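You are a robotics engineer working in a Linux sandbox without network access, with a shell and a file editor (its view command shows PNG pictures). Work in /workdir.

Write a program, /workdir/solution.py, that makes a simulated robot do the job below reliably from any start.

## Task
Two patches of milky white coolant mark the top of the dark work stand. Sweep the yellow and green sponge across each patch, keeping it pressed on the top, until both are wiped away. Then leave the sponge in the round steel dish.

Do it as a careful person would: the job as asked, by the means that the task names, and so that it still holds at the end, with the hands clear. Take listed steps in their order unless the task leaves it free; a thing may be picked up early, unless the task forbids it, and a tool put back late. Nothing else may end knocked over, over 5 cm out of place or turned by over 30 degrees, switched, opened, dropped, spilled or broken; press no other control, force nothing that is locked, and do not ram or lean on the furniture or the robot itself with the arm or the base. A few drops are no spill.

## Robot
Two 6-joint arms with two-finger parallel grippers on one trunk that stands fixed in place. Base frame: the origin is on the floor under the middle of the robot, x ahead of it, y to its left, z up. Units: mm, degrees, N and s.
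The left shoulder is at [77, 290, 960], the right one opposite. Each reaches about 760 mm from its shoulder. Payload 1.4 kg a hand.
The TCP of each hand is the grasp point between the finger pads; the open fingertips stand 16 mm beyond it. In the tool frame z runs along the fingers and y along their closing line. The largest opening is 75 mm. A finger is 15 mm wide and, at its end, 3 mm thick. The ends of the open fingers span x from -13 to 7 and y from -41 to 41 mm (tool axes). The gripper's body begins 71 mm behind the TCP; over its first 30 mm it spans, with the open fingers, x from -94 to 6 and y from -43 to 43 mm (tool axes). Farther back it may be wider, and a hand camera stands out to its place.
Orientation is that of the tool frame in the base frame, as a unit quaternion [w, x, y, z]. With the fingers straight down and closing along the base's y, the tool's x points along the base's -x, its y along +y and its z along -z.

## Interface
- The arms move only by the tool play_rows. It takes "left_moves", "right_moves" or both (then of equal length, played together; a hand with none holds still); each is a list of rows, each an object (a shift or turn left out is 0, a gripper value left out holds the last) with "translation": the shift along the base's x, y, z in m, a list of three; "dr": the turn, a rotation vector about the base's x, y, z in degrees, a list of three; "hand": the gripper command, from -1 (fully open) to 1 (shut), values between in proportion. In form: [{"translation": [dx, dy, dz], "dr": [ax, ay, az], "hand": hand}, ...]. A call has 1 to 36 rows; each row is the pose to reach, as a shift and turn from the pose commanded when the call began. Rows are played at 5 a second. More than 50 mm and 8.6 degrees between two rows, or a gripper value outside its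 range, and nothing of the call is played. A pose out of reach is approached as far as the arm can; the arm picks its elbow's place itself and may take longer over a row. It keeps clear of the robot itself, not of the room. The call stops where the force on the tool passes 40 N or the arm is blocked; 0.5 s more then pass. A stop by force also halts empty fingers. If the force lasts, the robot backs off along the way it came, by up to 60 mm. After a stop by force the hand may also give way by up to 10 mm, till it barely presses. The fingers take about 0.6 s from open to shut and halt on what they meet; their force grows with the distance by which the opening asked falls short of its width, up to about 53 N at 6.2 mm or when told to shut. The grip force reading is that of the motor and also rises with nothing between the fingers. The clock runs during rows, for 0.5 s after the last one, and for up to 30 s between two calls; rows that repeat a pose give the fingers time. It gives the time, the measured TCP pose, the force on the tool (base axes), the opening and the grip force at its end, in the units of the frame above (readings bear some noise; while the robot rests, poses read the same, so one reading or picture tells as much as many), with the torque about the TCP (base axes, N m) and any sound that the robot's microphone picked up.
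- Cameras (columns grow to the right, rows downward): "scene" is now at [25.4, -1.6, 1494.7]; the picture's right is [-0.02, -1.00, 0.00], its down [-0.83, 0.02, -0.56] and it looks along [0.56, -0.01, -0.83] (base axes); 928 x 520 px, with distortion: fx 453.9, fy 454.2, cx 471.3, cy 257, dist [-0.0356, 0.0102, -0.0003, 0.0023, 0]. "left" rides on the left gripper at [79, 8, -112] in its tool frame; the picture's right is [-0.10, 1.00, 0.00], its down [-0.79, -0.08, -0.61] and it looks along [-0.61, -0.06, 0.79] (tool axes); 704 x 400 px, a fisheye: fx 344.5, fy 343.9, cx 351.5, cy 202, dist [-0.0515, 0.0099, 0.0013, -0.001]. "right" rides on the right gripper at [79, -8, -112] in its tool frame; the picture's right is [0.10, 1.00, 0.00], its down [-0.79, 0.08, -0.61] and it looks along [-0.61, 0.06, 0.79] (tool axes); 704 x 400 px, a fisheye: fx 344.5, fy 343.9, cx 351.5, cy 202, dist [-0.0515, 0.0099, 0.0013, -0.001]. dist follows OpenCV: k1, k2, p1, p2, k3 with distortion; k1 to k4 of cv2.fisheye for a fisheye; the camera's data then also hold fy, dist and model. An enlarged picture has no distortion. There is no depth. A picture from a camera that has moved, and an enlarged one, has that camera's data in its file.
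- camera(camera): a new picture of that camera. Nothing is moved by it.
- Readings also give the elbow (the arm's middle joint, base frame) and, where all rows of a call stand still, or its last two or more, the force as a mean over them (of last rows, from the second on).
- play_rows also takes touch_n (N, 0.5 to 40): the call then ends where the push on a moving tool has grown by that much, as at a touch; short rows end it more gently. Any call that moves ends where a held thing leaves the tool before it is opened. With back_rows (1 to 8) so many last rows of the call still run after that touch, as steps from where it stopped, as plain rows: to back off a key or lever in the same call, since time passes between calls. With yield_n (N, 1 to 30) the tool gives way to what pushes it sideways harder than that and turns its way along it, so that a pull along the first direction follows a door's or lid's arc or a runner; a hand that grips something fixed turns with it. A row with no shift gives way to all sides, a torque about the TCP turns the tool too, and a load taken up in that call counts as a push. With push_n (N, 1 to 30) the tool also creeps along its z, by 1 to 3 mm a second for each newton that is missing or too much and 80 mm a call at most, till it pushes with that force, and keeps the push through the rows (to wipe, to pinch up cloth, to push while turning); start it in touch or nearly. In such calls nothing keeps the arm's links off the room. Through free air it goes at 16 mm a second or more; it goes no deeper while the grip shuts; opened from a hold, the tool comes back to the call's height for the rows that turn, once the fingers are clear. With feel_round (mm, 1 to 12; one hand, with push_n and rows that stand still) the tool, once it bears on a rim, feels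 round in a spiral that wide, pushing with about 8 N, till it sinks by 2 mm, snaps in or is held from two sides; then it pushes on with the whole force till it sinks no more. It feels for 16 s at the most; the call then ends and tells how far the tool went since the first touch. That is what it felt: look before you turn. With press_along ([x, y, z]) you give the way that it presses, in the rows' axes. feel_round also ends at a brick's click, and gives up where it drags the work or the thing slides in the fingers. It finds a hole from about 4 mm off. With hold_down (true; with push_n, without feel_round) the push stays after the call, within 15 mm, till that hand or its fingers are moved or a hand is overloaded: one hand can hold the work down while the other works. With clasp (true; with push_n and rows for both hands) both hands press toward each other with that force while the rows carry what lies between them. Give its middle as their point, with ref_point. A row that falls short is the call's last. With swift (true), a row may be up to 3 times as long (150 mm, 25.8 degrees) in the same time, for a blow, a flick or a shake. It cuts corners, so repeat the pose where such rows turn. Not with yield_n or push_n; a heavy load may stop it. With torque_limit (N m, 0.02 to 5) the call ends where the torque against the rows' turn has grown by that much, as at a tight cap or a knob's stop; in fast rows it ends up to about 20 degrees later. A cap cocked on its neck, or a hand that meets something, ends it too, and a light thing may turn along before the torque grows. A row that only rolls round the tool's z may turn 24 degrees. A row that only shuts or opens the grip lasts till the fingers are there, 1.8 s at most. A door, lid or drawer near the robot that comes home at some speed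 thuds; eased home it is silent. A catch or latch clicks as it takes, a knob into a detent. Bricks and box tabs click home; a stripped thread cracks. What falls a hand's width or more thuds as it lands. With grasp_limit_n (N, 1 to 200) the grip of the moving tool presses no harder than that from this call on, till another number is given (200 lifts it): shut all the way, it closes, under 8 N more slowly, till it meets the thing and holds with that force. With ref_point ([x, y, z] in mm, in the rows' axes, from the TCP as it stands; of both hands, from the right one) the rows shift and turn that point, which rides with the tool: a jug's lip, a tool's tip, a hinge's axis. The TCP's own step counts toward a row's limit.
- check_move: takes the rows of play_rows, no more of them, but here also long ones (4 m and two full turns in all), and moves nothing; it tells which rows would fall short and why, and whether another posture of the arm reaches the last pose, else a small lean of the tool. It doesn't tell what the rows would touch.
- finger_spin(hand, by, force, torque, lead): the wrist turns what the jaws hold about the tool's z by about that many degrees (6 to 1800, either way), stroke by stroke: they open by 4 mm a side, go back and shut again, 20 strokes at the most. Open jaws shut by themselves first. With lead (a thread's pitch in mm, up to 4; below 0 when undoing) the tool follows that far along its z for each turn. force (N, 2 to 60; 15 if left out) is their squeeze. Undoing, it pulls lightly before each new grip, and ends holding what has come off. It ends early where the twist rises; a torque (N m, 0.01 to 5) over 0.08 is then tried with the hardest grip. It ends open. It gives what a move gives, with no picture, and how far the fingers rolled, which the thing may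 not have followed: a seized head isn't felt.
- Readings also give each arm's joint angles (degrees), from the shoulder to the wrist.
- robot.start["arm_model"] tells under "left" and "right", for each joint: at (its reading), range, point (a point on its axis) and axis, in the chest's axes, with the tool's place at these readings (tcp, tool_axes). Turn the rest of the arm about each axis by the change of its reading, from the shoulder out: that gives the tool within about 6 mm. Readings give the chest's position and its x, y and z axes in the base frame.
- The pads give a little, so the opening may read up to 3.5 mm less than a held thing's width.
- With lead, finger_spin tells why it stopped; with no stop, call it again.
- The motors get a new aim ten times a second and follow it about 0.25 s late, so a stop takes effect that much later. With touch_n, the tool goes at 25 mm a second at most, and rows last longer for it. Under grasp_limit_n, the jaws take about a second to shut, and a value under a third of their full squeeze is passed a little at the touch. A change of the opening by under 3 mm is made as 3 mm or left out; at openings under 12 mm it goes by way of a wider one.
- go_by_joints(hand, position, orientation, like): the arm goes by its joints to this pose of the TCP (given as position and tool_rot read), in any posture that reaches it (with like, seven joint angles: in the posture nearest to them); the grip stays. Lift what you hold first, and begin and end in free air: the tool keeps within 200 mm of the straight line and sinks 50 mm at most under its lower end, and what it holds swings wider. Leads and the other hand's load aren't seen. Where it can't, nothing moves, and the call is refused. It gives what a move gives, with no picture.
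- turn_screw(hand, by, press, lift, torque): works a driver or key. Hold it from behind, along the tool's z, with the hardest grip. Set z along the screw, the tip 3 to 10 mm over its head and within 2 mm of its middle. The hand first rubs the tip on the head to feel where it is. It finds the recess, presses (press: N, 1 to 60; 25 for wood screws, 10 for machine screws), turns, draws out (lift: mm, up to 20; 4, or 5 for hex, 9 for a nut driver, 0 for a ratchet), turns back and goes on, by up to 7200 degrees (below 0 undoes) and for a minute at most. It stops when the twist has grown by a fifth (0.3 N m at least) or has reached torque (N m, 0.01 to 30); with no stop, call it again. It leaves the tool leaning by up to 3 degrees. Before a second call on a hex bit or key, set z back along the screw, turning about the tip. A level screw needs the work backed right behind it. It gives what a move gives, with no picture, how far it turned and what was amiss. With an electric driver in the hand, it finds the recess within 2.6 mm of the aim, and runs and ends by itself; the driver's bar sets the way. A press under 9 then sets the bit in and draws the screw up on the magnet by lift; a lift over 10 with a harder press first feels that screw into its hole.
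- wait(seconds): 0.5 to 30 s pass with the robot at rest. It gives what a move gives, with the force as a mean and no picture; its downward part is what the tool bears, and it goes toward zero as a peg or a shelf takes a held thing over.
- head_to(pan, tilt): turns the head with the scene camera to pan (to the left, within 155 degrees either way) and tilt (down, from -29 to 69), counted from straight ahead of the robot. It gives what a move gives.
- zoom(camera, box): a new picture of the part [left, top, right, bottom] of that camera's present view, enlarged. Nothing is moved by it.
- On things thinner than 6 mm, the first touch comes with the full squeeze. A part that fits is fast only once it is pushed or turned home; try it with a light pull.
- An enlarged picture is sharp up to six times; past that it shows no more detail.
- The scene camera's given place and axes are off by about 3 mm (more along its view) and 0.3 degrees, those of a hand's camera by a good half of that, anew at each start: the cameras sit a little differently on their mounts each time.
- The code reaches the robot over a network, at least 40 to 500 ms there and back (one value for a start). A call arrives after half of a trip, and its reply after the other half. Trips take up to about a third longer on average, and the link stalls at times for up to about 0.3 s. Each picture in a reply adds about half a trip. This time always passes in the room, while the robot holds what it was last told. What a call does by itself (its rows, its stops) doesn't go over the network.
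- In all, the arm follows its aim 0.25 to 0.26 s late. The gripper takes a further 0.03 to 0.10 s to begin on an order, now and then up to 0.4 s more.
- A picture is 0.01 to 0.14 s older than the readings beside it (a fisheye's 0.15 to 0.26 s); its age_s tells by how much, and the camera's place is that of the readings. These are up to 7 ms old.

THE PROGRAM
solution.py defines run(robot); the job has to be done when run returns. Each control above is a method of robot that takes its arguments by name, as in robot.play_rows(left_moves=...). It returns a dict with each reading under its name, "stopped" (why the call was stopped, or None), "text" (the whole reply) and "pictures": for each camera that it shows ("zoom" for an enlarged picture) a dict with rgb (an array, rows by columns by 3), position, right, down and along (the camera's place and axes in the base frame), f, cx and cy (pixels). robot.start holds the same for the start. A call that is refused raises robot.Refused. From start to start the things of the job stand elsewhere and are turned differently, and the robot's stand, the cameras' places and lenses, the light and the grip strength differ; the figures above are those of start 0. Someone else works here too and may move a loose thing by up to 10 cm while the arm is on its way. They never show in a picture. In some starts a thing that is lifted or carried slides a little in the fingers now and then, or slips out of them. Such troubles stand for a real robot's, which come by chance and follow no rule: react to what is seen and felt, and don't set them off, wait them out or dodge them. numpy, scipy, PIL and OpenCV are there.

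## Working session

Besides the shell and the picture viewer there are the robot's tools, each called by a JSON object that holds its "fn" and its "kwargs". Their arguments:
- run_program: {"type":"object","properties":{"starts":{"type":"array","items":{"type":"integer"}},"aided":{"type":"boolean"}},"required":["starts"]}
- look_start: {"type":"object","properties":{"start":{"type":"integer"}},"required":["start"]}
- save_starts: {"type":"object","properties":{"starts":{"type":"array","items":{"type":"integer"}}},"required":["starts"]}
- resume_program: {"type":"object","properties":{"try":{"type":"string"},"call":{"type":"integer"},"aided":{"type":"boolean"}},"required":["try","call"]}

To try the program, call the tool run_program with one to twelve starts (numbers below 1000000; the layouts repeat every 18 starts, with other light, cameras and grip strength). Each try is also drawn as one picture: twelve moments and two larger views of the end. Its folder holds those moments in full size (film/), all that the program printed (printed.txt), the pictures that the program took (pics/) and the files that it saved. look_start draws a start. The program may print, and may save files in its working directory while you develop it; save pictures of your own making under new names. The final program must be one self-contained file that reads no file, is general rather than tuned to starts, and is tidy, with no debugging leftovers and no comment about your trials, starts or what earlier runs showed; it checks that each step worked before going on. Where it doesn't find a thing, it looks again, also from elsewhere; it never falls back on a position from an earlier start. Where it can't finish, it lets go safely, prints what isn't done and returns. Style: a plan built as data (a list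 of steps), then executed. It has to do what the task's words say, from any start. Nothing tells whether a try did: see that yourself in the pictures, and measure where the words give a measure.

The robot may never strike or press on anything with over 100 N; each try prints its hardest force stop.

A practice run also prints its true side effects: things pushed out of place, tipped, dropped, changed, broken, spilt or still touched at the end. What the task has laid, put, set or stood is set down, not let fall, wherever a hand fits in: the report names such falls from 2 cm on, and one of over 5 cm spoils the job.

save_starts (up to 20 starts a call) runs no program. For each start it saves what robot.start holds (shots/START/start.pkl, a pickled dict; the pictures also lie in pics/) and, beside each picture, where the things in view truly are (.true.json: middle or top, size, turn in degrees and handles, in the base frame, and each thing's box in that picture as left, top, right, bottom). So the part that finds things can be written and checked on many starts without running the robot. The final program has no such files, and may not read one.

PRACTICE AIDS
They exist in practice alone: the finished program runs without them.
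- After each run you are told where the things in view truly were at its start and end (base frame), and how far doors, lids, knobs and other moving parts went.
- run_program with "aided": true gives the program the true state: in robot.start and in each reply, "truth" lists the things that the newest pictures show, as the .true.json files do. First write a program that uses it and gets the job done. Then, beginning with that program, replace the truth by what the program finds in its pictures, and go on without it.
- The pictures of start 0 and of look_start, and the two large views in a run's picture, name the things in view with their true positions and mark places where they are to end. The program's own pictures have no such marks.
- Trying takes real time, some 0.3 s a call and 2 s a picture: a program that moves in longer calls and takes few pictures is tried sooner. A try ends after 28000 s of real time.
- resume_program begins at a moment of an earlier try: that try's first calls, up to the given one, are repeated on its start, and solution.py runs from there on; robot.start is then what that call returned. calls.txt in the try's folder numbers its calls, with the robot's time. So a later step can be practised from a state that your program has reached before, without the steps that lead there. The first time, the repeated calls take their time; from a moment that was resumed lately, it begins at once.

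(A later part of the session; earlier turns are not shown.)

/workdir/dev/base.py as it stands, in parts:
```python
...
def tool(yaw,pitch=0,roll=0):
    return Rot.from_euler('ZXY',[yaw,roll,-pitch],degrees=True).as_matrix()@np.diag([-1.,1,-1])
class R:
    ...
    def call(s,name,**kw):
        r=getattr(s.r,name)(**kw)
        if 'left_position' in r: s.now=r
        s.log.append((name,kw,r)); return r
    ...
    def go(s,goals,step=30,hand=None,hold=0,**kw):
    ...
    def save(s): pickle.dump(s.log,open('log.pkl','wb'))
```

{"fn": "run_program", "kwargs": {"starts": [17], "aided": true}}

```text
start 17: the program ran to its end; ended at 22 s after 21 calls; force stops 0; side effects: crew sponge is still touched; crew sponge was laid on the spill, not wiped over it; picture: runs/002_start17/film.png
truly, at the start (base frame, mm): sponge middle [472.0, -42.0, 736.0]; steel parts dish middle [368.0, 124.0, 741.0], turned 173.0 degrees; cast angle bracket middle [569.0, 101.0, 742.0], turned -69.0 degrees; cast angle bracket middle [571.0, 1.0, 742.0], turned -108.0 degrees; round aluminium billet middle [660.0, 150.0, 740.0], turned 30.0 degrees; turned pulley middle [655.0, 60.0, 733.0], turned 0.0 degrees; round aluminium billet middle [655.0, -30.0, 740.0], turned -30.0 degrees; stepped steel shaft middle [550.0, -278.0, 762.0], turned 120.0 degrees; dark work stand middle [475.0, -50.0, 360.0], turned -90.0 degrees; stepped steel shaft middle [665.0, -110.0, 762.0], turned -60.0 degrees; hex key middle [615.0, -190.0, 722.0], turned -80.0 degrees
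truly, at the end (base frame, mm): sponge middle [468.0, -45.0, 789.0]; steel parts dish middle [368.0, 124.0, 741.0], turned 173.0 degrees; cast angle bracket middle [571.0, 1.0, 742.0], turned -108.0 degrees; round aluminium billet middle [655.0, -30.0, 740.0], turned -30.0 degrees; cast angle bracket middle [569.0, 101.0, 742.0], turned -69.0 degrees; stepped steel shaft middle [665.0, -110.0, 762.0], turned -60.0 degrees; dark work stand middle [475.0, -50.0, 360.0], turned -90.0 degrees; hex key middle [615.0, -190.0, 722.0], turned -80.0 degrees; turned pulley middle [655.0, 60.0, 733.0], turned 0.0 degrees; stepped steel shaft middle [550.0, -278.0, 762.0], turned 120.0 degrees; round aluminium billet middle [660.0, 150.0, 740.0], turned 30.0 degrees; stepped steel shaft middle [665.0, -275.0, 762.0], turned -90.0 degrees; low pedestal fan rotor middle [136.0, 571.0, 900.0], turned to 0.0 degrees (shut 0.0, open 360.0)
truly, parts that move: low pedestal fan rotor turns from 0 (shut) to 360 (open) degrees: 0 at the start, 0 to 0 on the way, 0 at the end
'yaw': -69.0, 'tilt': 0, 'foot_top_z': [720.0, 765.0]}, {'name': 'round aluminium billet', 'centre': [655.0, -30.0, 740.0], 'size': [50.0, 50.0, 40.0], 'yaw': -30.0, 'tilt': 0, 'foot_top_z': [720.0, 760.0]}, {'name': 'dark work stand', 'centre': [475.0, -50.0, 360.0], 'size': [520.0, 450.0, 720.0], 'yaw': -90.0, 'tilt': 0, 'foot_top_z': [0.0, 720.0]}, {'name': 'stepped steel shaft', 'centre': [665.0, -110.0, 762.0], 'size': [32.0, 32.0, 85.0], 'yaw': -60.0, 'tilt': 0, 'foot_top_z': [720.0, 805.0]}, {'name': 'turned pulley', 'centre': [655.0, 60.0, 733.0], 'size': [60.0, 60.0, 26.0], 'yaw': 0.0, 'tilt': 0, 'foot_top_z': [720.0, 746.0]}, {'name': 'hex key', 'centre': [615.0, -190.0, 722.0], 'size': [95.0, 36.0, 5.0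], 'yaw': -80.0, 'tilt': 0, 'foot_top_z': [720.0, 725.0], 'handles': [[598.0, -183.0, 722.0]]}, {'name': 'stepped steel shaft', 'centre': [550.0, -278.0, 762.0], 'size': [32.0, 32.0, 85.0], 'yaw': 120.0, 'tilt': 0, 'foot_top_z': [720.0, 805.0]}, {'name': 'round aluminium billet', 'centre': [660.0, 150.0, 740.0], 'size': [50.0, 50.0, 40.0], 'yaw': 30.0, 'tilt': 0, 'foot_top_z': [720.0, 760.0]}, {'name': 'stepped steel shaft', 'centre': [665.0, -275.0, 762.0], 'size': [32.0, 32.0, 85.0], 'yaw': -90.0, 'tilt': 0, 'foot_top_z': [720.0, 805.0]}, {'name': 'low pedestal fan rotor', 'centre': [136.0, 571.0, 900.0], 'moves': 'turns', 'axis': [0.41, 0.91, 0.0], 'pivot': [140.0, 580.0, 900.0], 'now': 0.0, 'shut_open': [0.0, 360.0]}]
t11.7 right p [471.7 -39.  753.7] err [-0.3  3.   5.7] [ 0.4  0.  -0. ] F [-9.1, -4.3, 1.6] gap 75.1 0.0 q [31 61  0 63 50 98 60] None []
t13.5 right p [472.5 -38.  753.9] err [0.5 4.  5.9] [ 0.3 -0.3  0.1] F [-0.5, -0.3, 2.0] gap 60.3 2.0 q [31 61  0 63 50 98 60] None []
t15.0 right p [472.9 -38.3 754.8] err [0.9 3.7 6.8] [ 0.5 -0.2  0. ] F [-2.9, -2.1, 1.7] gap 50.9 3.9 q [31 61  0 63 50 98 60] None []
t16.4 right p [472.8 -37.6 755.5] err [0.8 4.4 7.5] [ 0.6 -0.3  0.1] F [-0.8, 0.3, 1.1] gap 43.9 6.0 q [31 61  0 63 50 98 60] stopped in row 2 (right hand): the held thing left the tool; the commanded pose is now the measured one []
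t17.7 right p [473.  -37.6 755.8] err [1.  4.4 7.8] [ 0.6 -0.3  0.1] F [0.9, 0.1, 1.2] gap 37.3 6.8 q [31 61  0 63 50 98 60] None []
t19.0 right p [473.4 -37.7 756.4] err [1.4 4.3 8.4] [ 0.5 -0.5  0. ] F [2.5, 1.4, 1.2] gap 31.9 8.5 q [31 61  0 63 50 98 60] None []
t21.0 right p [468.7 -39.8 812.3] err [-3.3  2.2 -3.7] [-0.1  0.8  0.1] F [-0.4, -0.2, -2.6] gap 31.7 7.8 q [31 57  0 58 61 98 60] None []
```

```bash
cd /workdir; ls runs/002_start17 runs/002_start17/pics | head -60; cut -c1-260 runs/002_start17/printed.txt | head -60
```

```text
runs/002_start17:
calls.txt
film
film.png
log.pkl
pics
printed.txt
solution.py

runs/002_start17/pics:
000_left.json
000_left.png
000_right.json
000_right.png
000_scene.json
000_scene.png
003_zoom.json
003_zoom.png
006_right.json
006_right.png
008_right.json
008_right.png
010_right.json
010_right.png
011_scene.json
011_scene.png
013_right.json
013_right.png
020_right.json
020_right.png
022_right.json
022_right.png
023_zoom.json
023_zoom.png
t2.1 left p [ 300.9  289.3 1017.2] err [ 0.9 -0.7 -2.8] [0.5 0.9 0.2] F [2.9, -1.6, -0.1] gap 75.1 0.0 q [ 2  4  0 92 85 90  3] None []
t2.1 right p [ 301.6 -289.2 1018.3] err [ 1.6  0.8 -1.7] [ 0.   0.3 -0.1] F [5.8, 0.4, 1.6] gap 75.1 0.0 q [ 2  4  0 92 84 90  2] None []
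clock: 2.1
left_position: [300.9, 289.3, 1017.2]
left_tool_rot: [-0.008, -0.002, 1.0, 0.004]
left_contact_force: [2.9, -1.6, -0.1]
left_ft_torque: [0.05, -0.05, 0.06]
left_finger_gap: 75.1
left_grip_force: 0.0
left_joint angles: [2.4, 4.1, 0.0, 92.1, 84.7, 90.5, 2.6]
left_elbow: [98.9, 298.0, 1223.1]
right_position: [301.6, -289.2, 1018.3]
right_tool_rot: [-0.003, 0.001, 1.0, 0.0]
right_contact_force: [5.8, 0.4, 1.6]
right_ft_torque: [0.02, 0.0, 0.0]
right_finger_gap: 75.1
right_grip_force: 0.0
right_joint angles: [2.2, 3.8, 0.0, 92.0, 84.5, 90.0, 2.3]
right_elbow: [96.7, -298.8, 1223.0]
left joints allow a turn about the tool's z of: [130.0, -120.0]
right joints allow a turn about the tool's z of: [120.0, -130.0]
chest position: [0.2, -0.0, 959.9]
chest axes: [[1.0, 0.0, 0.0], [0.0, 1.0, 0.0], [0.0, 0.0, 1.0]]
head pan, tilt: [4.5, 66.0]
dict_keys(['stopped', 'text', 'clock', 'left_position', 'left_tool_rot', 'left_contact_force', 'left_ft_torque', 'left_finger_gap', 'left_grip_force', 'left_joint angles', 'left_elbow', 'right_position', 'right_tool_rot', 'right_contact_force', 'right_ft_torqu
clock: 3.4
left_position: [301.0, 289.3, 1017.2]
left_tool_rot: [-0.007, -0.002, 1.0, 0.004]
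left_contact_force: [0.4, -1.7, -1.7]
left_ft_torque: [0.02, -0.03, 0.02]
left_finger_gap: 75.1
left_grip_force: 0.1
left_joint angles: [2.4, 4.1, 0.0, 92.1, 84.7, 90.5, 2.7]
left_elbow: [98.9, 298.0, 1223.1]
right_position: [301.5, -289.6, 1018.3]
right_tool_rot: [-0.003, 0.003, 1.0, 0.0]
right_contact_force: [2.0, 0.7, 0.5]
right_ft_torque: [0.05, 0.0, -0.02]
right_finger_gap: 75.1
right_grip_force: 0.0
right_joint angles: [2.0, 3.8, 0.0, 92.0, 84.6, 90.0, 2.3]
right_elbow: [96.7, -298.8, 1223.0]
chest position: [0.2, -0.0, 959.9]
chest axes: [[1.0, 0.0, 0.0], [0.0, 1.0, 0.0], [0.0, 0.0, 1.0]]
head pan, tilt: [0.1, 57.0] []
2.22 times; it has an f, cx and cy of its own {'position': array([2.4000e+01, 2.0000e-01, 1.4931e+03]), 'right': array([ 0.0015, -1.    ,  0.    ]), 'down': array([-0.8387, -0.0012, -0.5446]), 'along': array([ 5.446e-01,  8.000e-04, -8.387e-01]), 'f': 845.8, '
t6.8 right p [451.5 -31.4 878.1] err [ 0.6 -1.5  4.2] [ 0.8 -0.2  0.2] F [-8.0, -6.4, -2.3] gap 75.1 0.2 q [33 50  0 56 69 98 62] None []
t8.2 right p [461.4 -30.2 823.4] err [1.4 4.9 8.6] [ 0.8 -0.4  0. ] F [2.0, 2.6, 1.2] gap 75.1 0.0 q [32 54  0 61 60 98 62] None []
t9.6 right p [466.9 -34.3 787.6] err [1.7 3.8 7.3] [ 0.8 -0.4  0. ] F [-0.1, 1.1, 1.2] gap 75.1 0.0 q [32 57  0 63 54 98 61] None []
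taken [{'name': 'sponge', 'centre': [472.0, -42.0, 736.0], 'corners': [[526.0, -39.0, 723.0], [448.0, 6.0, 723.0], [418.0, -46.0, 723.0], [496.0, -90.0, 749.0]], 'top_z': 752.0}, {'name': 'steel parts dish', 'centre': [368.0, 124.0, 741.0], 'size': [150.0, 146
t11.7 right p [471.7 -39.  753.7] err [-0.3  3.   5.7] [ 0.4  0.  -0. ] F [-9.1, -4.3, 1.6] gap 75.1 0.0 q [31 61  0 63 50 98 60] None []
t13.5 right p [472.5 -38.  753.9] err [0.5 4.  5.9] [ 0.3 -0.3  0.1] F [-0.5, -0.3, 2.0] gap 60.3 2.0 q [31 61  0 63 50 98 60] None []
t15.0 right p [472.9 -38.3 754.8] err [0.9 3.7 6.8] [ 0.5 -0.2  0. ] F [-2.9, -2.1, 1.7] gap 50.9 3.9 q [31 61  0 63 50 98 60] None []
t16.4 right p [472.8 -37.6 755.5] err [0.8 4.4 7.5] [ 0.6 -0.3  0.1] F [-0.8, 0.3, 1.1] gap 43.9 6.0 q [31 61  0 63 50 98 60] stopped in row 2 (right hand): the held thing left the tool; the commanded pose is now the measured one []
t17.7 right p [473.  -37.6 755.8] err [1.  4.4 7.8] [ 0.6 -0.3  0.1] F [0.9, 0.1, 1.2] gap 37.3 6.8 q [31 61  0 63 50 98 60] None []
t19.0 right p [473.4 -37.7 756.4] err [1.4 4.3 8.4] [ 0.5 -0.5  0. ] F [2.5, 1.4, 1.2] gap 31.9 8.5 q [31 61  0 63 50 98 60] None []
t21.0 right p [468.7 -39.8 812.3] err [-3.3  2.2 -3.7] [-0.1  0.8  0.1] F [-0.4, -0.2, -2.6] gap 31.7 7.8 q [31 57  0 58 61 98 60] None []
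```

View /workdir/runs/002_start17/film.png

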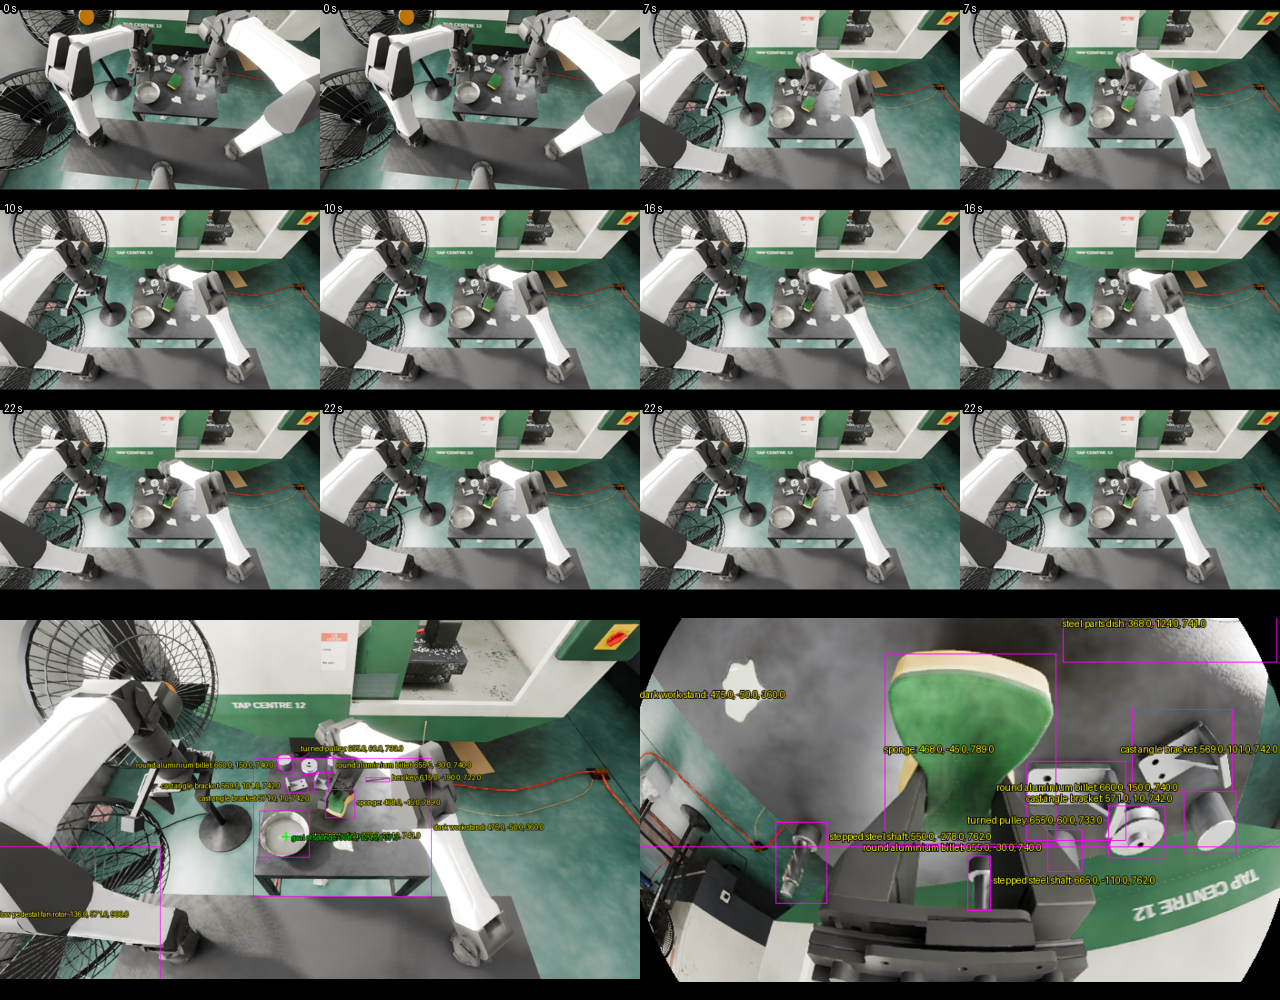

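```bash
cd /workdir; cat > dev/mont.py <<'EOF'
import sys,cv2,numpy as np
out,cols,w=sys.argv[1],int(sys.argv[2]),int(sys.argv[3]); fs=sys.argv[4:]
ims=[]
for f in fs:
    im=cv2.imread(f); im=cv2.resize(im,(w,int(im.shape[0]*w/im.shape[1])),interpolation=cv2.INTER_AREA)
    cv2.putText(im,'/'.join(x for x in f.split('/')[-3:] if x!='pics')[:-4],(4,14),0,0.45,(0,0,255),1); ims.append(im)
h=max(i.shape[0] for i in ims); ims=[np.pad(i,((0,h-i.shape[0]),(0,0),(0,0))) for i in ims]
while len(ims)%cols: ims.append(ims[0]*0)
cv2.imwrite(out,np.vstack([np.hstack(ims[i:i+cols]) for i in range(0,len(ims),cols)]),[1,90])
EOF
P=runs/002_start17/pics; python3 dev/mont.py view/a.jpg 2 704 $P/003_zoom.png $P/023_zoom.png $P/006_right.png $P/008_right.png $P/010_right.png $P/013_right.png $P/020_right.png $P/022_right.png; cat $P/003_zoom.json; cat runs/002_start17/calls.txt | cut -c1-150 | head -5
```

```text
{"position": [24.0, 0.2, 1493.1], "right": [0.0015, -1.0, 0.0], "down": [-0.8387, -0.0012, -0.5446], "along": [0.5446, 0.0008, -0.8387], "f": 845.8, "cx": 480.2, "cy": 263.4, "age_s": 0.051}1 2.1 s play_rows
2 3.4 s head_to
3 3.5 s zoom
4 6.8 s play_rows
5 7.0 s camera
```

View /workdir/view/a.jpg

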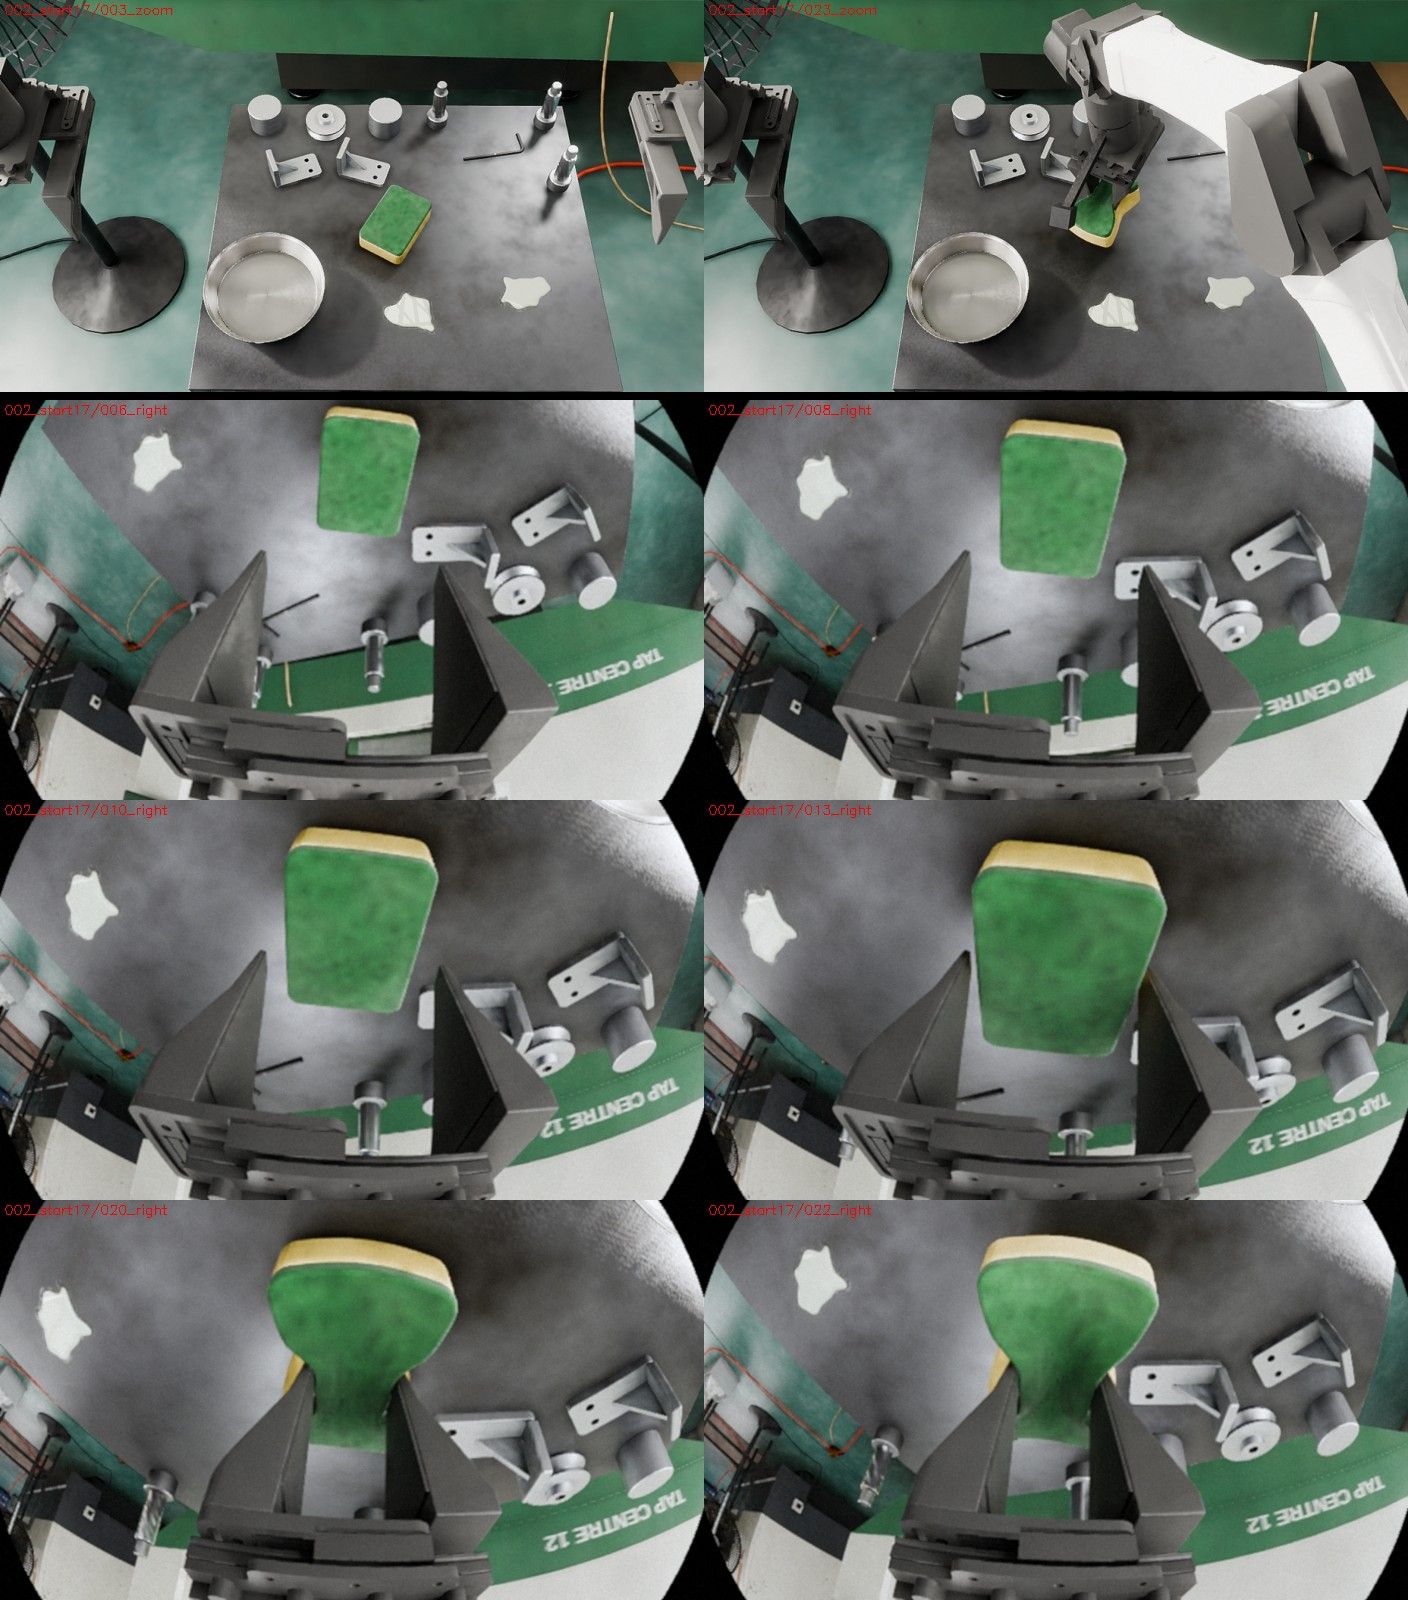

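```bash
cd /workdir; cat > dev/vis0.py <<'EOF'
import numpy as np, cv2
from scipy.spatial.transform import Rotation as Rot
from scipy.optimize import least_squares
def axes(pic): return np.column_stack([pic['right'],pic['down'],pic['along']])
def K(pic): return np.array([[pic['f'],0,pic['cx']],[0,pic.get('fy',pic['f']),pic['cy']],[0,0,1.]])
def normalised(pic,px):
    px=np.asarray(px,float).reshape(-1,1,2)
    if pic.get('model')=='fisheye': return cv2.fisheye.undistortPoints(px,K(pic),np.array(pic['dist'],float)).reshape(-1,2)
    return cv2.undistortPoints(px,K(pic),np.array(pic.get('dist',np.zeros(5)),float)).reshape(-1,2)
def project(pic,P):
    c=(np.asarray(P,float).reshape(-1,3)-pic['position'])@axes(pic)
    z=np.zeros(3)
    if pic.get('model')=='fisheye': return cv2.fisheye.projectPoints(c[:,None],z,z,K(pic),np.array(pic['dist'],float))[0].reshape(-1,2)
    return cv2.projectPoints(c,z,z,K(pic),np.array(pic.get('dist',np.zeros(5)),float))[0].reshape(-1,2)
def on_plane(pic,px,z):
    n=normalised(pic,px); d=np.c_[n,np.ones(len(n))]@axes(pic).T
    return pic['position']+d*((z-pic['position'][2])/d[:,2])[:,None]
def masks(rgb):
    r,g,b=np.moveaxis(cv2.GaussianBlur(rgb.astype(np.float32),(0,0),0.8),2,0)
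    green=(g-np.maximum(r,b)>0.16*g+4)&(b<r+0.12*g)
    yellow=(np.minimum(r,g)-b>0.2*g+6)&(r>0.8*g)&(r<1.45*g)
    return green,yellow
def outline(L,W,rad,z):
    a=np.radians(np.linspace(0,90,7)); q=np.c_[L/2-rad+rad*np.cos(a),W/2-rad+rad*np.sin(a)]
    p=np.vstack([q*s for s in ([1,1],[1,-1],[-1,1],[-1,-1])])
    return np.c_[p,np.full(len(p),z)]
U=np.array([[np.cos(a),np.sin(a)] for a in np.radians(np.arange(0,360,5))])
def supports(pic,near):
    g,y=masks(pic['rgb'])
    n,lab,st,cen=cv2.connectedComponentsWithStats(g.astype(np.uint8))
    u=project(pic,near)[0]
    k=max(range(1,n),key=lambda i:st[i,4]/(1+np.linalg.norm(cen[i]-u)/30)**2)
    G=lab==k
    al=cv2.morphologyEx((G|y).astype(np.uint8),cv2.MORPH_CLOSE,np.ones((7,7)))
    _,lab=cv2.connectedComponents(al); A=lab==lab[G][0]
    out=[]
    for m in (G,A):
        pts=cv2.convexHull(np.argwhere(m)[:,::-1].astype(np.int32).copy()).reshape(-1,2)
        out.append((normalised(pic,pts)@U.T).max(0))
    return out,G,A
def model_support(pic,R,t,dims):
    L,W,rad,gz=dims
    out=[]
    for z0 in (16-gz,-16):
        P=np.vstack([outline(L,W,rad,16),outline(L,W,rad,z0)])@R.T+t
        c=(P-pic['position'])@axes(pic)
        out.append((c[:,:2]/c[:,2:]@U.T).max(0))
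    return out
def fit(pic,c0,yaw0,dims=(90,60,8,6),flat=False):
    obs,G,A=supports(pic,c0)
    def res(x):
        R=Rot.from_rotvec([x[3],x[4],0],degrees=True).as_matrix()@Rot.from_euler('z',x[5],degrees=True).as_matrix()
        m=model_support(pic,R,x[:3],dims)
        r=np.r_[m[0]-obs[0],m[1]-obs[1]]*pic['f']
        return np.r_[r,x[3:5]*(50 if flat else 0.3)]
    s=least_squares(res,np.r_[c0,0,0,yaw0],loss='soft_l1',f_scale=1)
    return s.x,np.sqrt(np.mean(s.fun**2)),G,A
EOF
cat > dev/t1.py <<'EOF'
import sys; sys.path.insert(0,'dev')
from vis0 import *
import pickle
np.set_printoptions(precision=1,suppress=True,linewidth=150)
log=pickle.load(open('runs/002_start17/log.pkl','rb'))
pics=[p for n,k,r in log for p in r['pictures'].values()]
for dims in [(90,60,8,6),(90,60,6,6),(89,59,8,5),(90,60,10,8),(90,60,8,4)]:
  print(dims)
  for p in pics[:6]:
    x,e,G,A=fit(p,np.array([472,-42,736.]),-30,dims)
    print('  ',p.get('model'),x-[472,-42,736,0,0,-30],round(e,2))
ims=[]
for p in pics[1:4]+pics[5:6]:
    x,e,G,A=fit(p,np.array([472,-42,736.]),-30)
    im=p['rgb'][...,::-1].copy()
    for m,c in((G,(0,0,255)),(A,(255,0,0))):
        cv2.drawContours(im,cv2.findContours(m.astype(np.uint8),0,1)[0],-1,c,1)
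    ims.append(cv2.resize(im[:280,240:480],None,fx=1.5,fy=1.5))
cv2.imwrite('view/a.jpg',np.hstack(ims))
EOF
python3 dev/t1.py
```

```text
(90, 60, 8, 6)
   None [-27.5   3.3  50.6   2.7   3.1   0.3] 0.37
   fisheye [-8.5 15.4 16.2  5.7  2.9  0.2] 0.62
   fisheye [-7.  11.  11.9  5.   2.5 -0.1] 0.71
   fisheye [-6.3  9.6 10.   4.5  1.6 -0.2] 0.86
   radial [  8.3   5.5 -17.4  11.7   6.9   8.8] 1.05
   fisheye [-6.4  8.2  8.2  4.2  1.2 -0. ] 2.64
(90, 60, 6, 6)
   None [-22.7   2.9  42.6   2.6   3.2   0.4] 0.39
   fisheye [-7.3 15.  13.6  5.6  2.8  0.2] 0.55
   fisheye [-5.9 10.5 10.1  5.   2.5 -0.1] 0.58
   fisheye [-5.3  9.1  8.5  4.6  1.6 -0.2] 0.69
   radial [ 13.1   5.1 -25.6  11.8   7.1   8.8] 1.09
   fisheye [-5.4  7.7  7.1  4.2  1.2 -0. ] 2.68
(89, 59, 8, 5)
   None [-32.4   3.8  58.6   2.4   2.4   0.1] 0.4
   fisheye [-9.8 15.9 18.7  5.4  2.3  0.2] 0.72
   fisheye [-8.3 11.6 13.9  4.8  2.1 -0.1] 0.85
   fisheye [-7.6 10.2 11.5  4.4  1.2 -0.3] 1.0
   radial [  3.8   6.  -10.1  11.2   6.1   8.6] 1.04
   fisheye [-7.6  8.8  9.4  4.   0.9 -0. ] 2.79
(90, 60, 10, 8)
   None [-34.    4.   61.8   3.9   4.6   0.6] 0.48
   fisheye [-9.7 15.8 19.5  6.5  4.1  0.3] 0.82
   fisheye [-8.2 11.5 14.6  5.6  3.6 -0. ] 0.99
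   fisheye [-7.5 10.1 12.3  5.3  2.8 -0.2] 1.2
   radial [ 0.8  6.1 -4.4 12.5  8.4  9. ] 1.05
   fisheye [-7.5  8.7 10.3  4.9  2.5  0.1] 2.65
(90, 60, 8, 4)
   None [-26.5   3.2  48.5   2.    1.7   0. ] 0.39
   fisheye [-8.4 15.4 15.5  5.1  1.8  0.2] 0.64
   fisheye [-7.  11.1 11.3  4.5  1.4 -0.1] 0.77
   fisheye [-6.4  9.6  9.5  4.1  0.7 -0.3] 0.91
   radial [ 10.8   5.4 -22.   10.8   5.3   8.5] 1.03
   fisheye [-6.5  8.3  7.8  3.7  0.4 -0. ] 2.76
```

View /workdir/view/a.jpg

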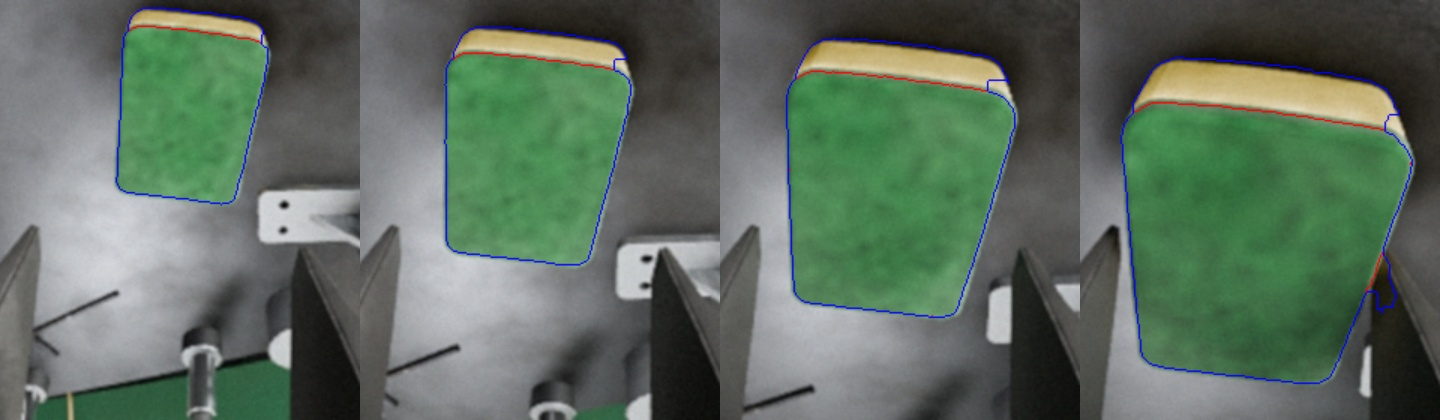

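```bash
cd /workdir; cat > dev/t1.py <<'EOF'
import sys; sys.path.insert(0,'dev')
from vis0 import *
import pickle
np.set_printoptions(precision=1,suppress=True,linewidth=150)
log=pickle.load(open('runs/002_start17/log.pkl','rb'))
pics=[p for n,k,r in log for p in r['pictures'].values()]
for dims in [(96,66,7,6),(96,66,7,4),(95,65,7,5),(96,66,5,6),(96,66,9,6)]:
  print(dims)
  for p in pics[:4]+pics[5:6]:
    x,e,G,A=fit(p,np.array([472,-42,736.]),-30,dims)
    print('  ',p.get('model'),x-[472,-42,736,0,0,-30],round(e,2))
im=pics[0]['rgb'][...,::-1]
cv2.imwrite('view/a.jpg',cv2.resize(im[220:460,250:750],None,fx=2.4,fy=2.4,interpolation=cv2.INTER_CUBIC))
EOF
python3 dev/t1.py
```

```text
(96, 66, 7, 6)
   None [ 8.  -0.  -8.4  2.   3.2  0.6] 0.63
   fisheye [ 0.2 12.3 -2.2  5.5  2.7  0.2] 0.66
   fisheye [ 1.1  7.4 -2.4  4.8  2.  -0.1] 0.81
   fisheye [ 1.4  6.1 -1.6  4.3  1.1 -0.3] 1.06
   fisheye [ 0.9  4.9 -0.5  3.7  0.7  0. ] 2.59
(96, 66, 7, 4)
   None [  8.9  -0.1 -10.3   1.7   1.8   0.2] 0.55
   fisheye [ 0.2 12.3 -2.8  4.9  1.8  0.2] 0.62
   fisheye [ 1.2  7.4 -3.   4.3  1.1 -0.1] 0.74
   fisheye [ 1.5  6.1 -2.1  3.8  0.3 -0.3] 0.97
   fisheye [ 0.9  5.  -1.   3.3 -0.1  0. ] 2.6
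(95, 65, 7, 5)
   None [ 2.9  0.5 -0.1  2.   2.4  0.3] 0.53
   fisheye [-1.2 12.8  0.4  5.2  2.3  0.2] 0.57
   fisheye [-0.1  7.9 -0.5  4.6  1.6 -0.1] 0.67
   fisheye [ 0.2  6.6 -0.1  4.1  0.7 -0.3] 0.9
   fisheye [-0.2  5.5  0.6  3.6  0.4  0. ] 2.56
(96, 66, 5, 6)
   None [ 13.   -0.5 -16.8   1.8   3.3   0.6] 0.71
   fisheye [ 1.5 11.8 -5.   5.5  2.5  0.2] 0.82
   fisheye [ 2.3  6.8 -4.5  4.9  1.9 -0.2] 0.97
   fisheye [ 2.6  5.6 -3.3  4.3  0.9 -0.4] 1.24
   fisheye [ 1.9  4.4 -1.8  3.7  0.6 -0. ] 2.81
(96, 66, 9, 6)
   None [2.8 0.5 0.2 2.5 3.  0.4] 0.59
   fisheye [-1.1 12.8  0.7  5.5  2.9  0.3] 0.63
   fisheye [-0.1  7.9 -0.2  4.8  2.2 -0. ] 0.81
   fisheye [ 0.2  6.6  0.3  4.3  1.3 -0.2] 1.06
   fisheye [-0.2  5.5  0.9  3.9  0.9  0.1] 2.45
```

View /workdir/view/a.jpg

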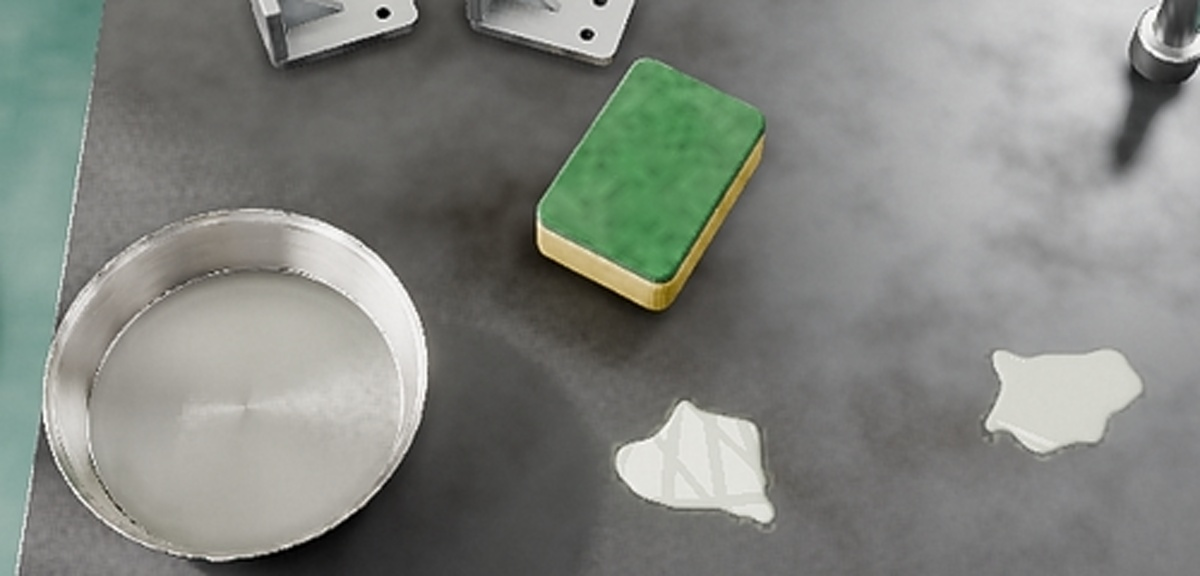

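```bash
cd /workdir; cat > dev/t1.py <<'EOF'
import sys; sys.path.insert(0,'dev')
from vis0 import *
import pickle
np.set_printoptions(precision=1,suppress=True,linewidth=150)
log=pickle.load(open('runs/002_start17/log.pkl','rb'))
p=[p for n,k,r in log for p in r['pictures'].values()][0]
print(on_plane(p,np.array([[615,465],[775,520],[685,400],[690,510],[985,430],[1143,385],[1110,348],[1040,453]])/2.4+[250,220],720))
EOF
python3 dev/t1.py; tail -8 runs/002_start17/calls.txt
cat > dev/e2.py <<'EOF'
def sp(r):
    for t in r.get('truth',[]):
        if t['name']=='sponge': print('   sponge',t['centre'],t['corners'],t['top_z'])
def run(robot):
    s=R(robot)
    Rm=tool(0,10)
    r=s.go({'right':([365,-200,790],Rm)})
    for z in (775,765,760,755,750,745,740,735,730):
        r=s.go({'right':([365,-200,z],Rm)},step=10,hold=3)
        r=s.call('camera',camera='right'); sp(r)
    s.save()
EOF
cat dev/base.py dev/e2.py > solution.py
```

```text
[[ 350.9  -24.8  720. ]
 [ 327.4  -88.5  720. ]
 [ 379.8  -54.2  720. ]
 [ 331.6  -54.6  720. ]
 [ 366.5 -177.2  720. ]
 [ 386.9 -245.3  720. ]
 [ 403.9 -234.1  720. ]
 [ 356.4 -198.5  720. ]]
14 15.0 s play_rows
15 16.4 s play_rows
16 17.7 s play_rows
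17 19.0 s play_rows
18 19.2 s camera
19 21.0 s play_rows
20 21.2 s camera
21 21.5 s zoom
```

{"fn": "resume_program", "kwargs": {"try": "002_start17", "call": 20, "aided": true}}

```text
start 17: the program ran to its end; ended at 40 s after 19 calls; force stops 0; side effects: crew sponge is still touched; crew sponge was laid on the spill, not wiped over it; picture: runs/003_start17/film.png
truly, at the start (base frame, mm): sponge middle [472.0, -42.0, 736.0]; steel parts dish middle [368.0, 124.0, 741.0], turned 173.0 degrees; cast angle bracket middle [569.0, 101.0, 742.0], turned -69.0 degrees; cast angle bracket middle [571.0, 1.0, 742.0], turned -108.0 degrees; round aluminium billet middle [660.0, 150.0, 740.0], turned 30.0 degrees; turned pulley middle [655.0, 60.0, 733.0], turned 0.0 degrees; round aluminium billet middle [655.0, -30.0, 740.0], turned -30.0 degrees; stepped steel shaft middle [550.0, -278.0, 762.0], turned 120.0 degrees; dark work stand middle [475.0, -50.0, 360.0], turned -90.0 degrees; stepped steel shaft middle [665.0, -110.0, 762.0], turned -60.0 degrees; hex key middle [615.0, -190.0, 722.0], turned -80.0 degrees
truly, at the end (base frame, mm): sponge middle [372.0, -201.0, 737.0]; steel parts dish middle [368.0, 124.0, 741.0], turned 173.0 degrees; stepped steel shaft middle [550.0, -278.0, 762.0], turned 120.0 degrees; hex key middle [615.0, -190.0, 722.0], turned -80.0 degrees; dark work stand middle [475.0, -50.0, 360.0], turned -90.0 degrees; cast angle bracket middle [571.0, 1.0, 742.0], turned -108.0 degrees; stepped steel shaft middle [665.0, -275.0, 762.0], turned -90.0 degrees; stepped steel shaft middle [665.0, -110.0, 762.0], turned -60.0 degrees; round aluminium billet middle [655.0, -30.0, 740.0], turned -30.0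 degrees; low pedestal fan rotor middle [136.0, 571.0, 900.0], turned to 0.0 degrees (shut 0.0, open 360.0); cast angle bracket middle [569.0, 101.0, 742.0], turned -69.0 degrees; turned pulley middle [655.0, 60.0, 733.0], turned 0.0 degrees
truly, parts that move: low pedestal fan rotor turns from 0 (shut) to 360 (open) degrees: 0 at the start, 0 to 0 on the way, 0 at the end
7.4  2.5 14.4] [ 0.9 -1.4 -0. ] F [-0.6, 1.0, 2.4] gap 31.7 7.8 q [ 17  25   0 119  24  92  17] None []
   sponge [371.0, -201.0, 769.0] [[412.0, -233.0, 757.0], [413.0, -169.0, 759.0], [330.0, -168.0, 757.0], [329.0, -232.0, 756.0]] 789.0
t26.9 right p [ 371.  -197.8  779.9] err [ 6.   2.2 14.9] [ 0.9 -1.1 -0. ] F [0.6, 0.3, 0.1] gap 31.7 7.8 q [ 17  27   0 120  22  92  17] None []
   sponge [370.0, -201.0, 759.0] [[411.0, -234.0, 747.0], [412.0, -169.0, 749.0], [328.0, -168.0, 748.0], [328.0, -233.0, 747.0]] 779.0
t28.8 right p [ 371.2 -197.8  774.6] err [ 6.2  2.2 14.6] [ 0.9 -1.3 -0. ] F [0.1, 0.8, 1.8] gap 31.7 6.8 q [ 17  28   0 120  21  92  17] None []
   sponge [371.0, -201.0, 754.0] [[411.0, -234.0, 742.0], [412.0, -169.0, 744.0], [329.0, -168.0, 743.0], [328.0, -233.0, 741.0]] 774.0
t30.6 right p [ 371.8 -197.7  769.6] err [ 6.8  2.3 14.6] [ 0.9 -1.3 -0. ] F [0.6, 0.5, 1.2] gap 31.7 7.8 q [ 17  28   0 120  20  92  17] None []
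   sponge [371.0, -201.0, 749.0] [[412.0, -234.0, 737.0], [413.0, -169.0, 739.0], [329.0, -168.0, 738.0], [328.0, -233.0, 736.0]] 769.0
t32.4 right p [ 371.4 -198.1  764.2] err [ 6.4  1.9 14.2] [ 0.8 -1.1 -0.2] F [0.3, 0.3, 2.0] gap 31.7 7.6 q [ 17  29   0 121  19  92  17] None []
   sponge [371.0, -201.0, 743.0] [[411.0, -234.0, 731.0], [412.0, -169.0, 733.0], [329.0, -169.0, 732.0], [328.0, -233.0, 731.0]] 764.0
t34.2 right p [ 372.3 -197.9  759.9] err [ 7.3  2.1 14.9] [ 0.8 -1.3 -0.2] F [0.8, 1.3, 1.2] gap 31.7 8.3 q [ 17  30   0 121  18  92  17] None []
   sponge [372.0, -201.0, 739.0] [[412.0, -234.0, 728.0], [413.0, -169.0, 729.0], [330.0, -168.0, 728.0], [329.0, -233.0, 727.0]] 759.0
t36.0 right p [ 372.4 -197.6  757.1] err [ 7.4  2.4 17.1] [ 0.9 -1.4 -0.1] F [-0.2, 1.1, 4.5] gap 31.7 8.1 q [ 17  30   0 121  18  92  17] None []
   sponge [372.0, -201.0, 738.0] [[413.0, -233.0, 726.0], [414.0, -169.0, 728.0], [330.0, -168.0, 727.0], [329.0, -232.0, 726.0]] 757.0
t37.8 right p [ 372.5 -197.6  754.4] err [ 7.5  2.4 19.4] [ 0.9 -1.4 -0.1] F [-1.1, 1.0, 5.6] gap 31.9 8.7 q [ 17  31   0 121  17  92  17] None []
   sponge [372.0, -201.0, 737.0] [[413.0, -233.0, 725.0], [414.0, -169.0, 726.0], [330.0, -169.0, 726.0], [329.0, -232.0, 725.0]] 754.0
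t39.5 right p [ 372.7 -197.5  751.6] err [ 7.7  2.5 21.6] [ 0.9 -1.4 -0.1] F [-1.6, -0.1, 7.4] gap 31.9 9.4 q [ 17  31   0 121  16  92  17] None []
   sponge [372.0, -201.0, 737.0] [[414.0, -233.0, 724.0], [415.0, -170.0, 725.0], [329.0, -169.0, 725.0], [329.0, -232.0, 725.0]] 753.0
```

```bash
cd /workdir; tail -2 runs/003_start17/calls.txt
cat > dev/e2.py <<'EOF'
def sp(r):
    for t in r.get('truth',[]):
        if t['name']=='sponge': print('   sponge',t['centre'],t['corners'],t['top_z'])
def run(robot):
    s=R(robot)
    p,Rm=s.cmd['right']
    r=s.call('camera',camera='right')
    for dy in (25,50,75,100):
        r=s.go({'right':(p+[0,dy,0],Rm)},step=8,hold=2)
        r=s.call('camera',camera='right'); sp(r)
    r=s.go({'right':(p+[0,190,0],Rm)},step=8,hold=2)
    r=s.call('camera',camera='right'); sp(r)
    r=s.go({'right':(p+[0,190,80],Rm)},step=15)
    r=s.call('camera',camera='right'); sp(r)
    r=s.go({'right':([300,-290,1000],Rm)})
    r=s.call('zoom',camera='scene',box=[360,240,670,414])
    s.save()
EOF
cat dev/base.py dev/e2.py > solution.py
```

```text
38 39.5 s play_rows
39 39.8 s camera
```

{"fn": "resume_program", "kwargs": {"try": "003_start17", "call": 39, "aided": true}}

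```text
start 17: the program ran to its end; ended at 58 s after 15 calls; force stops 0; side effects: crew sponge is still touched; picture: runs/004_start17/film.png
truly, at the start (base frame, mm): sponge middle [472.0, -42.0, 736.0]; steel parts dish middle [368.0, 124.0, 741.0], turned 173.0 degrees; cast angle bracket middle [569.0, 101.0, 742.0], turned -69.0 degrees; cast angle bracket middle [571.0, 1.0, 742.0], turned -108.0 degrees; round aluminium billet middle [660.0, 150.0, 740.0], turned 30.0 degrees; turned pulley middle [655.0, 60.0, 733.0], turned 0.0 degrees; round aluminium billet middle [655.0, -30.0, 740.0], turned -30.0 degrees; stepped steel shaft middle [550.0, -278.0, 762.0], turned 120.0 degrees; dark work stand middle [475.0, -50.0, 360.0], turned -90.0 degrees; stepped steel shaft middle [665.0, -110.0, 762.0], turned -60.0 degrees; hex key middle [615.0, -190.0, 722.0], turned -80.0 degrees
truly, at the end (base frame, mm): sponge middle [289.0, -294.0, 962.0]; steel parts dish middle [368.0, 124.0, 741.0], turned 173.0 degrees; stepped steel shaft middle [550.0, -278.0, 762.0], turned 120.0 degrees; low pedestal fan rotor middle [136.0, 571.0, 900.0], turned to 0.0 degrees (shut 0.0, open 360.0); hex key middle [615.0, -190.0, 722.0], turned -80.0 degrees; cast angle bracket middle [569.0, 101.0, 742.0], turned -69.0 degrees; stepped steel shaft middle [665.0, -275.0, 762.0], turned -90.0 degrees
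truly, parts that move: low pedestal fan rotor turns from 0 (shut) to 360 (open) degrees: 0 at the start, 0 to 0 on the way, 0 at the end
t42.1 right p [ 371.5 -185.1  750.2] err [ -1.5 -12.7  -1.5] [-2.3  0.   0. ] F [-3.2, -4.0, 6.8] gap 31.9 9.4 q [ 20  32   0 120  18  95  20] None []
   sponge [372.0, -194.0, 736.0] [[416.0, -166.0, 748.0], [330.0, -162.0, 749.0], [329.0, -226.0, 728.0], [412.0, -229.0, 727.0]] 755.0
t44.3 right p [ 372.8 -160.8  750.2] err [ -0.2 -13.4  -1.5] [-2.5 -0.5 -0.1] F [-2.9, -4.5, 7.2] gap 31.9 9.3 q [ 24  34   0 117  19  96  24] None []
   sponge [375.0, -171.0, 736.0] [[419.0, -143.0, 736.0], [332.0, -139.0, 748.0], [331.0, -203.0, 727.0], [415.0, -206.0, 727.0]] 755.0
t46.5 right p [ 374.5 -134.3  750.8] err [  1.5 -11.9  -0.9] [-2.2 -0.6  0. ] F [-2.7, -3.5, 6.5] gap 31.9 9.1 q [ 28  36   0 113  21  97  27] None []
   sponge [377.0, -145.0, 737.0] [[420.0, -117.0, 736.0], [334.0, -112.0, 748.0], [333.0, -176.0, 727.0], [417.0, -179.0, 727.0]] 755.0
t48.7 right p [ 373.8 -109.8  751. ] err [  0.8 -12.4  -0.7] [-2.1 -0.7  0. ] F [-2.3, -4.3, 5.5] gap 31.9 8.9 q [ 31  38   0 110  23  97  30] None []
   sponge [377.0, -121.0, 737.0] [[421.0, -93.0, 737.0], [334.0, -89.0, 748.0], [334.0, -152.0, 727.0], [417.0, -155.0, 728.0]] 755.0
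t52.5 right p [374.5 -19.7 752.5] err [  1.5 -12.3   0.8] [-1.7 -0.2  0.1] F [-2.6, -5.8, 5.5] gap 31.9 8.9 q [41 47  0 92 33 98 40] None []
   sponge [379.0, -31.0, 737.0] [[422.0, -3.0, 737.0], [336.0, 1.0, 749.0], [336.0, -63.0, 727.0], [419.0, -66.0, 728.0]] 755.0
t54.7 right p [367.  -13.5 811.6] err [ -6.   -6.1 -20.1] [-1.1  1.3  0.4] F [0.3, 0.6, -2.3] gap 31.7 7.8 q [42 40  0 88 44 97 41] None []
   sponge [369.0, -22.0, 788.0] [[410.0, -55.0, 777.0], [411.0, 10.0, 777.0], [327.0, 11.0, 776.0], [327.0, -54.0, 777.0]] 808.0
t58.1 right p [ 292.5 -292.   984. ] err [ -7.5  -2.  -16. ] [-0.1  1.4  0.1] F [-0.4, 0.6, -2.8] gap 31.7 7.5 q [  1  -8   0 110  68  90   2] None []
```

```bash
cd /workdir; ls runs/004_start17/pics/*.png; python3 dev/mont.py view/a.jpg 2 600 $(ls runs/004_start17/pics/*.png | tail -8)
```

```text
runs/004_start17/pics/048_right.png
runs/004_start17/pics/049_right.png
runs/004_start17/pics/051_right.png
runs/004_start17/pics/054_right.png
runs/004_start17/pics/056_right.png
runs/004_start17/pics/058_right.png
runs/004_start17/pics/061_right.png
runs/004_start17/pics/063_right.png
runs/004_start17/pics/066_zoom.png
```

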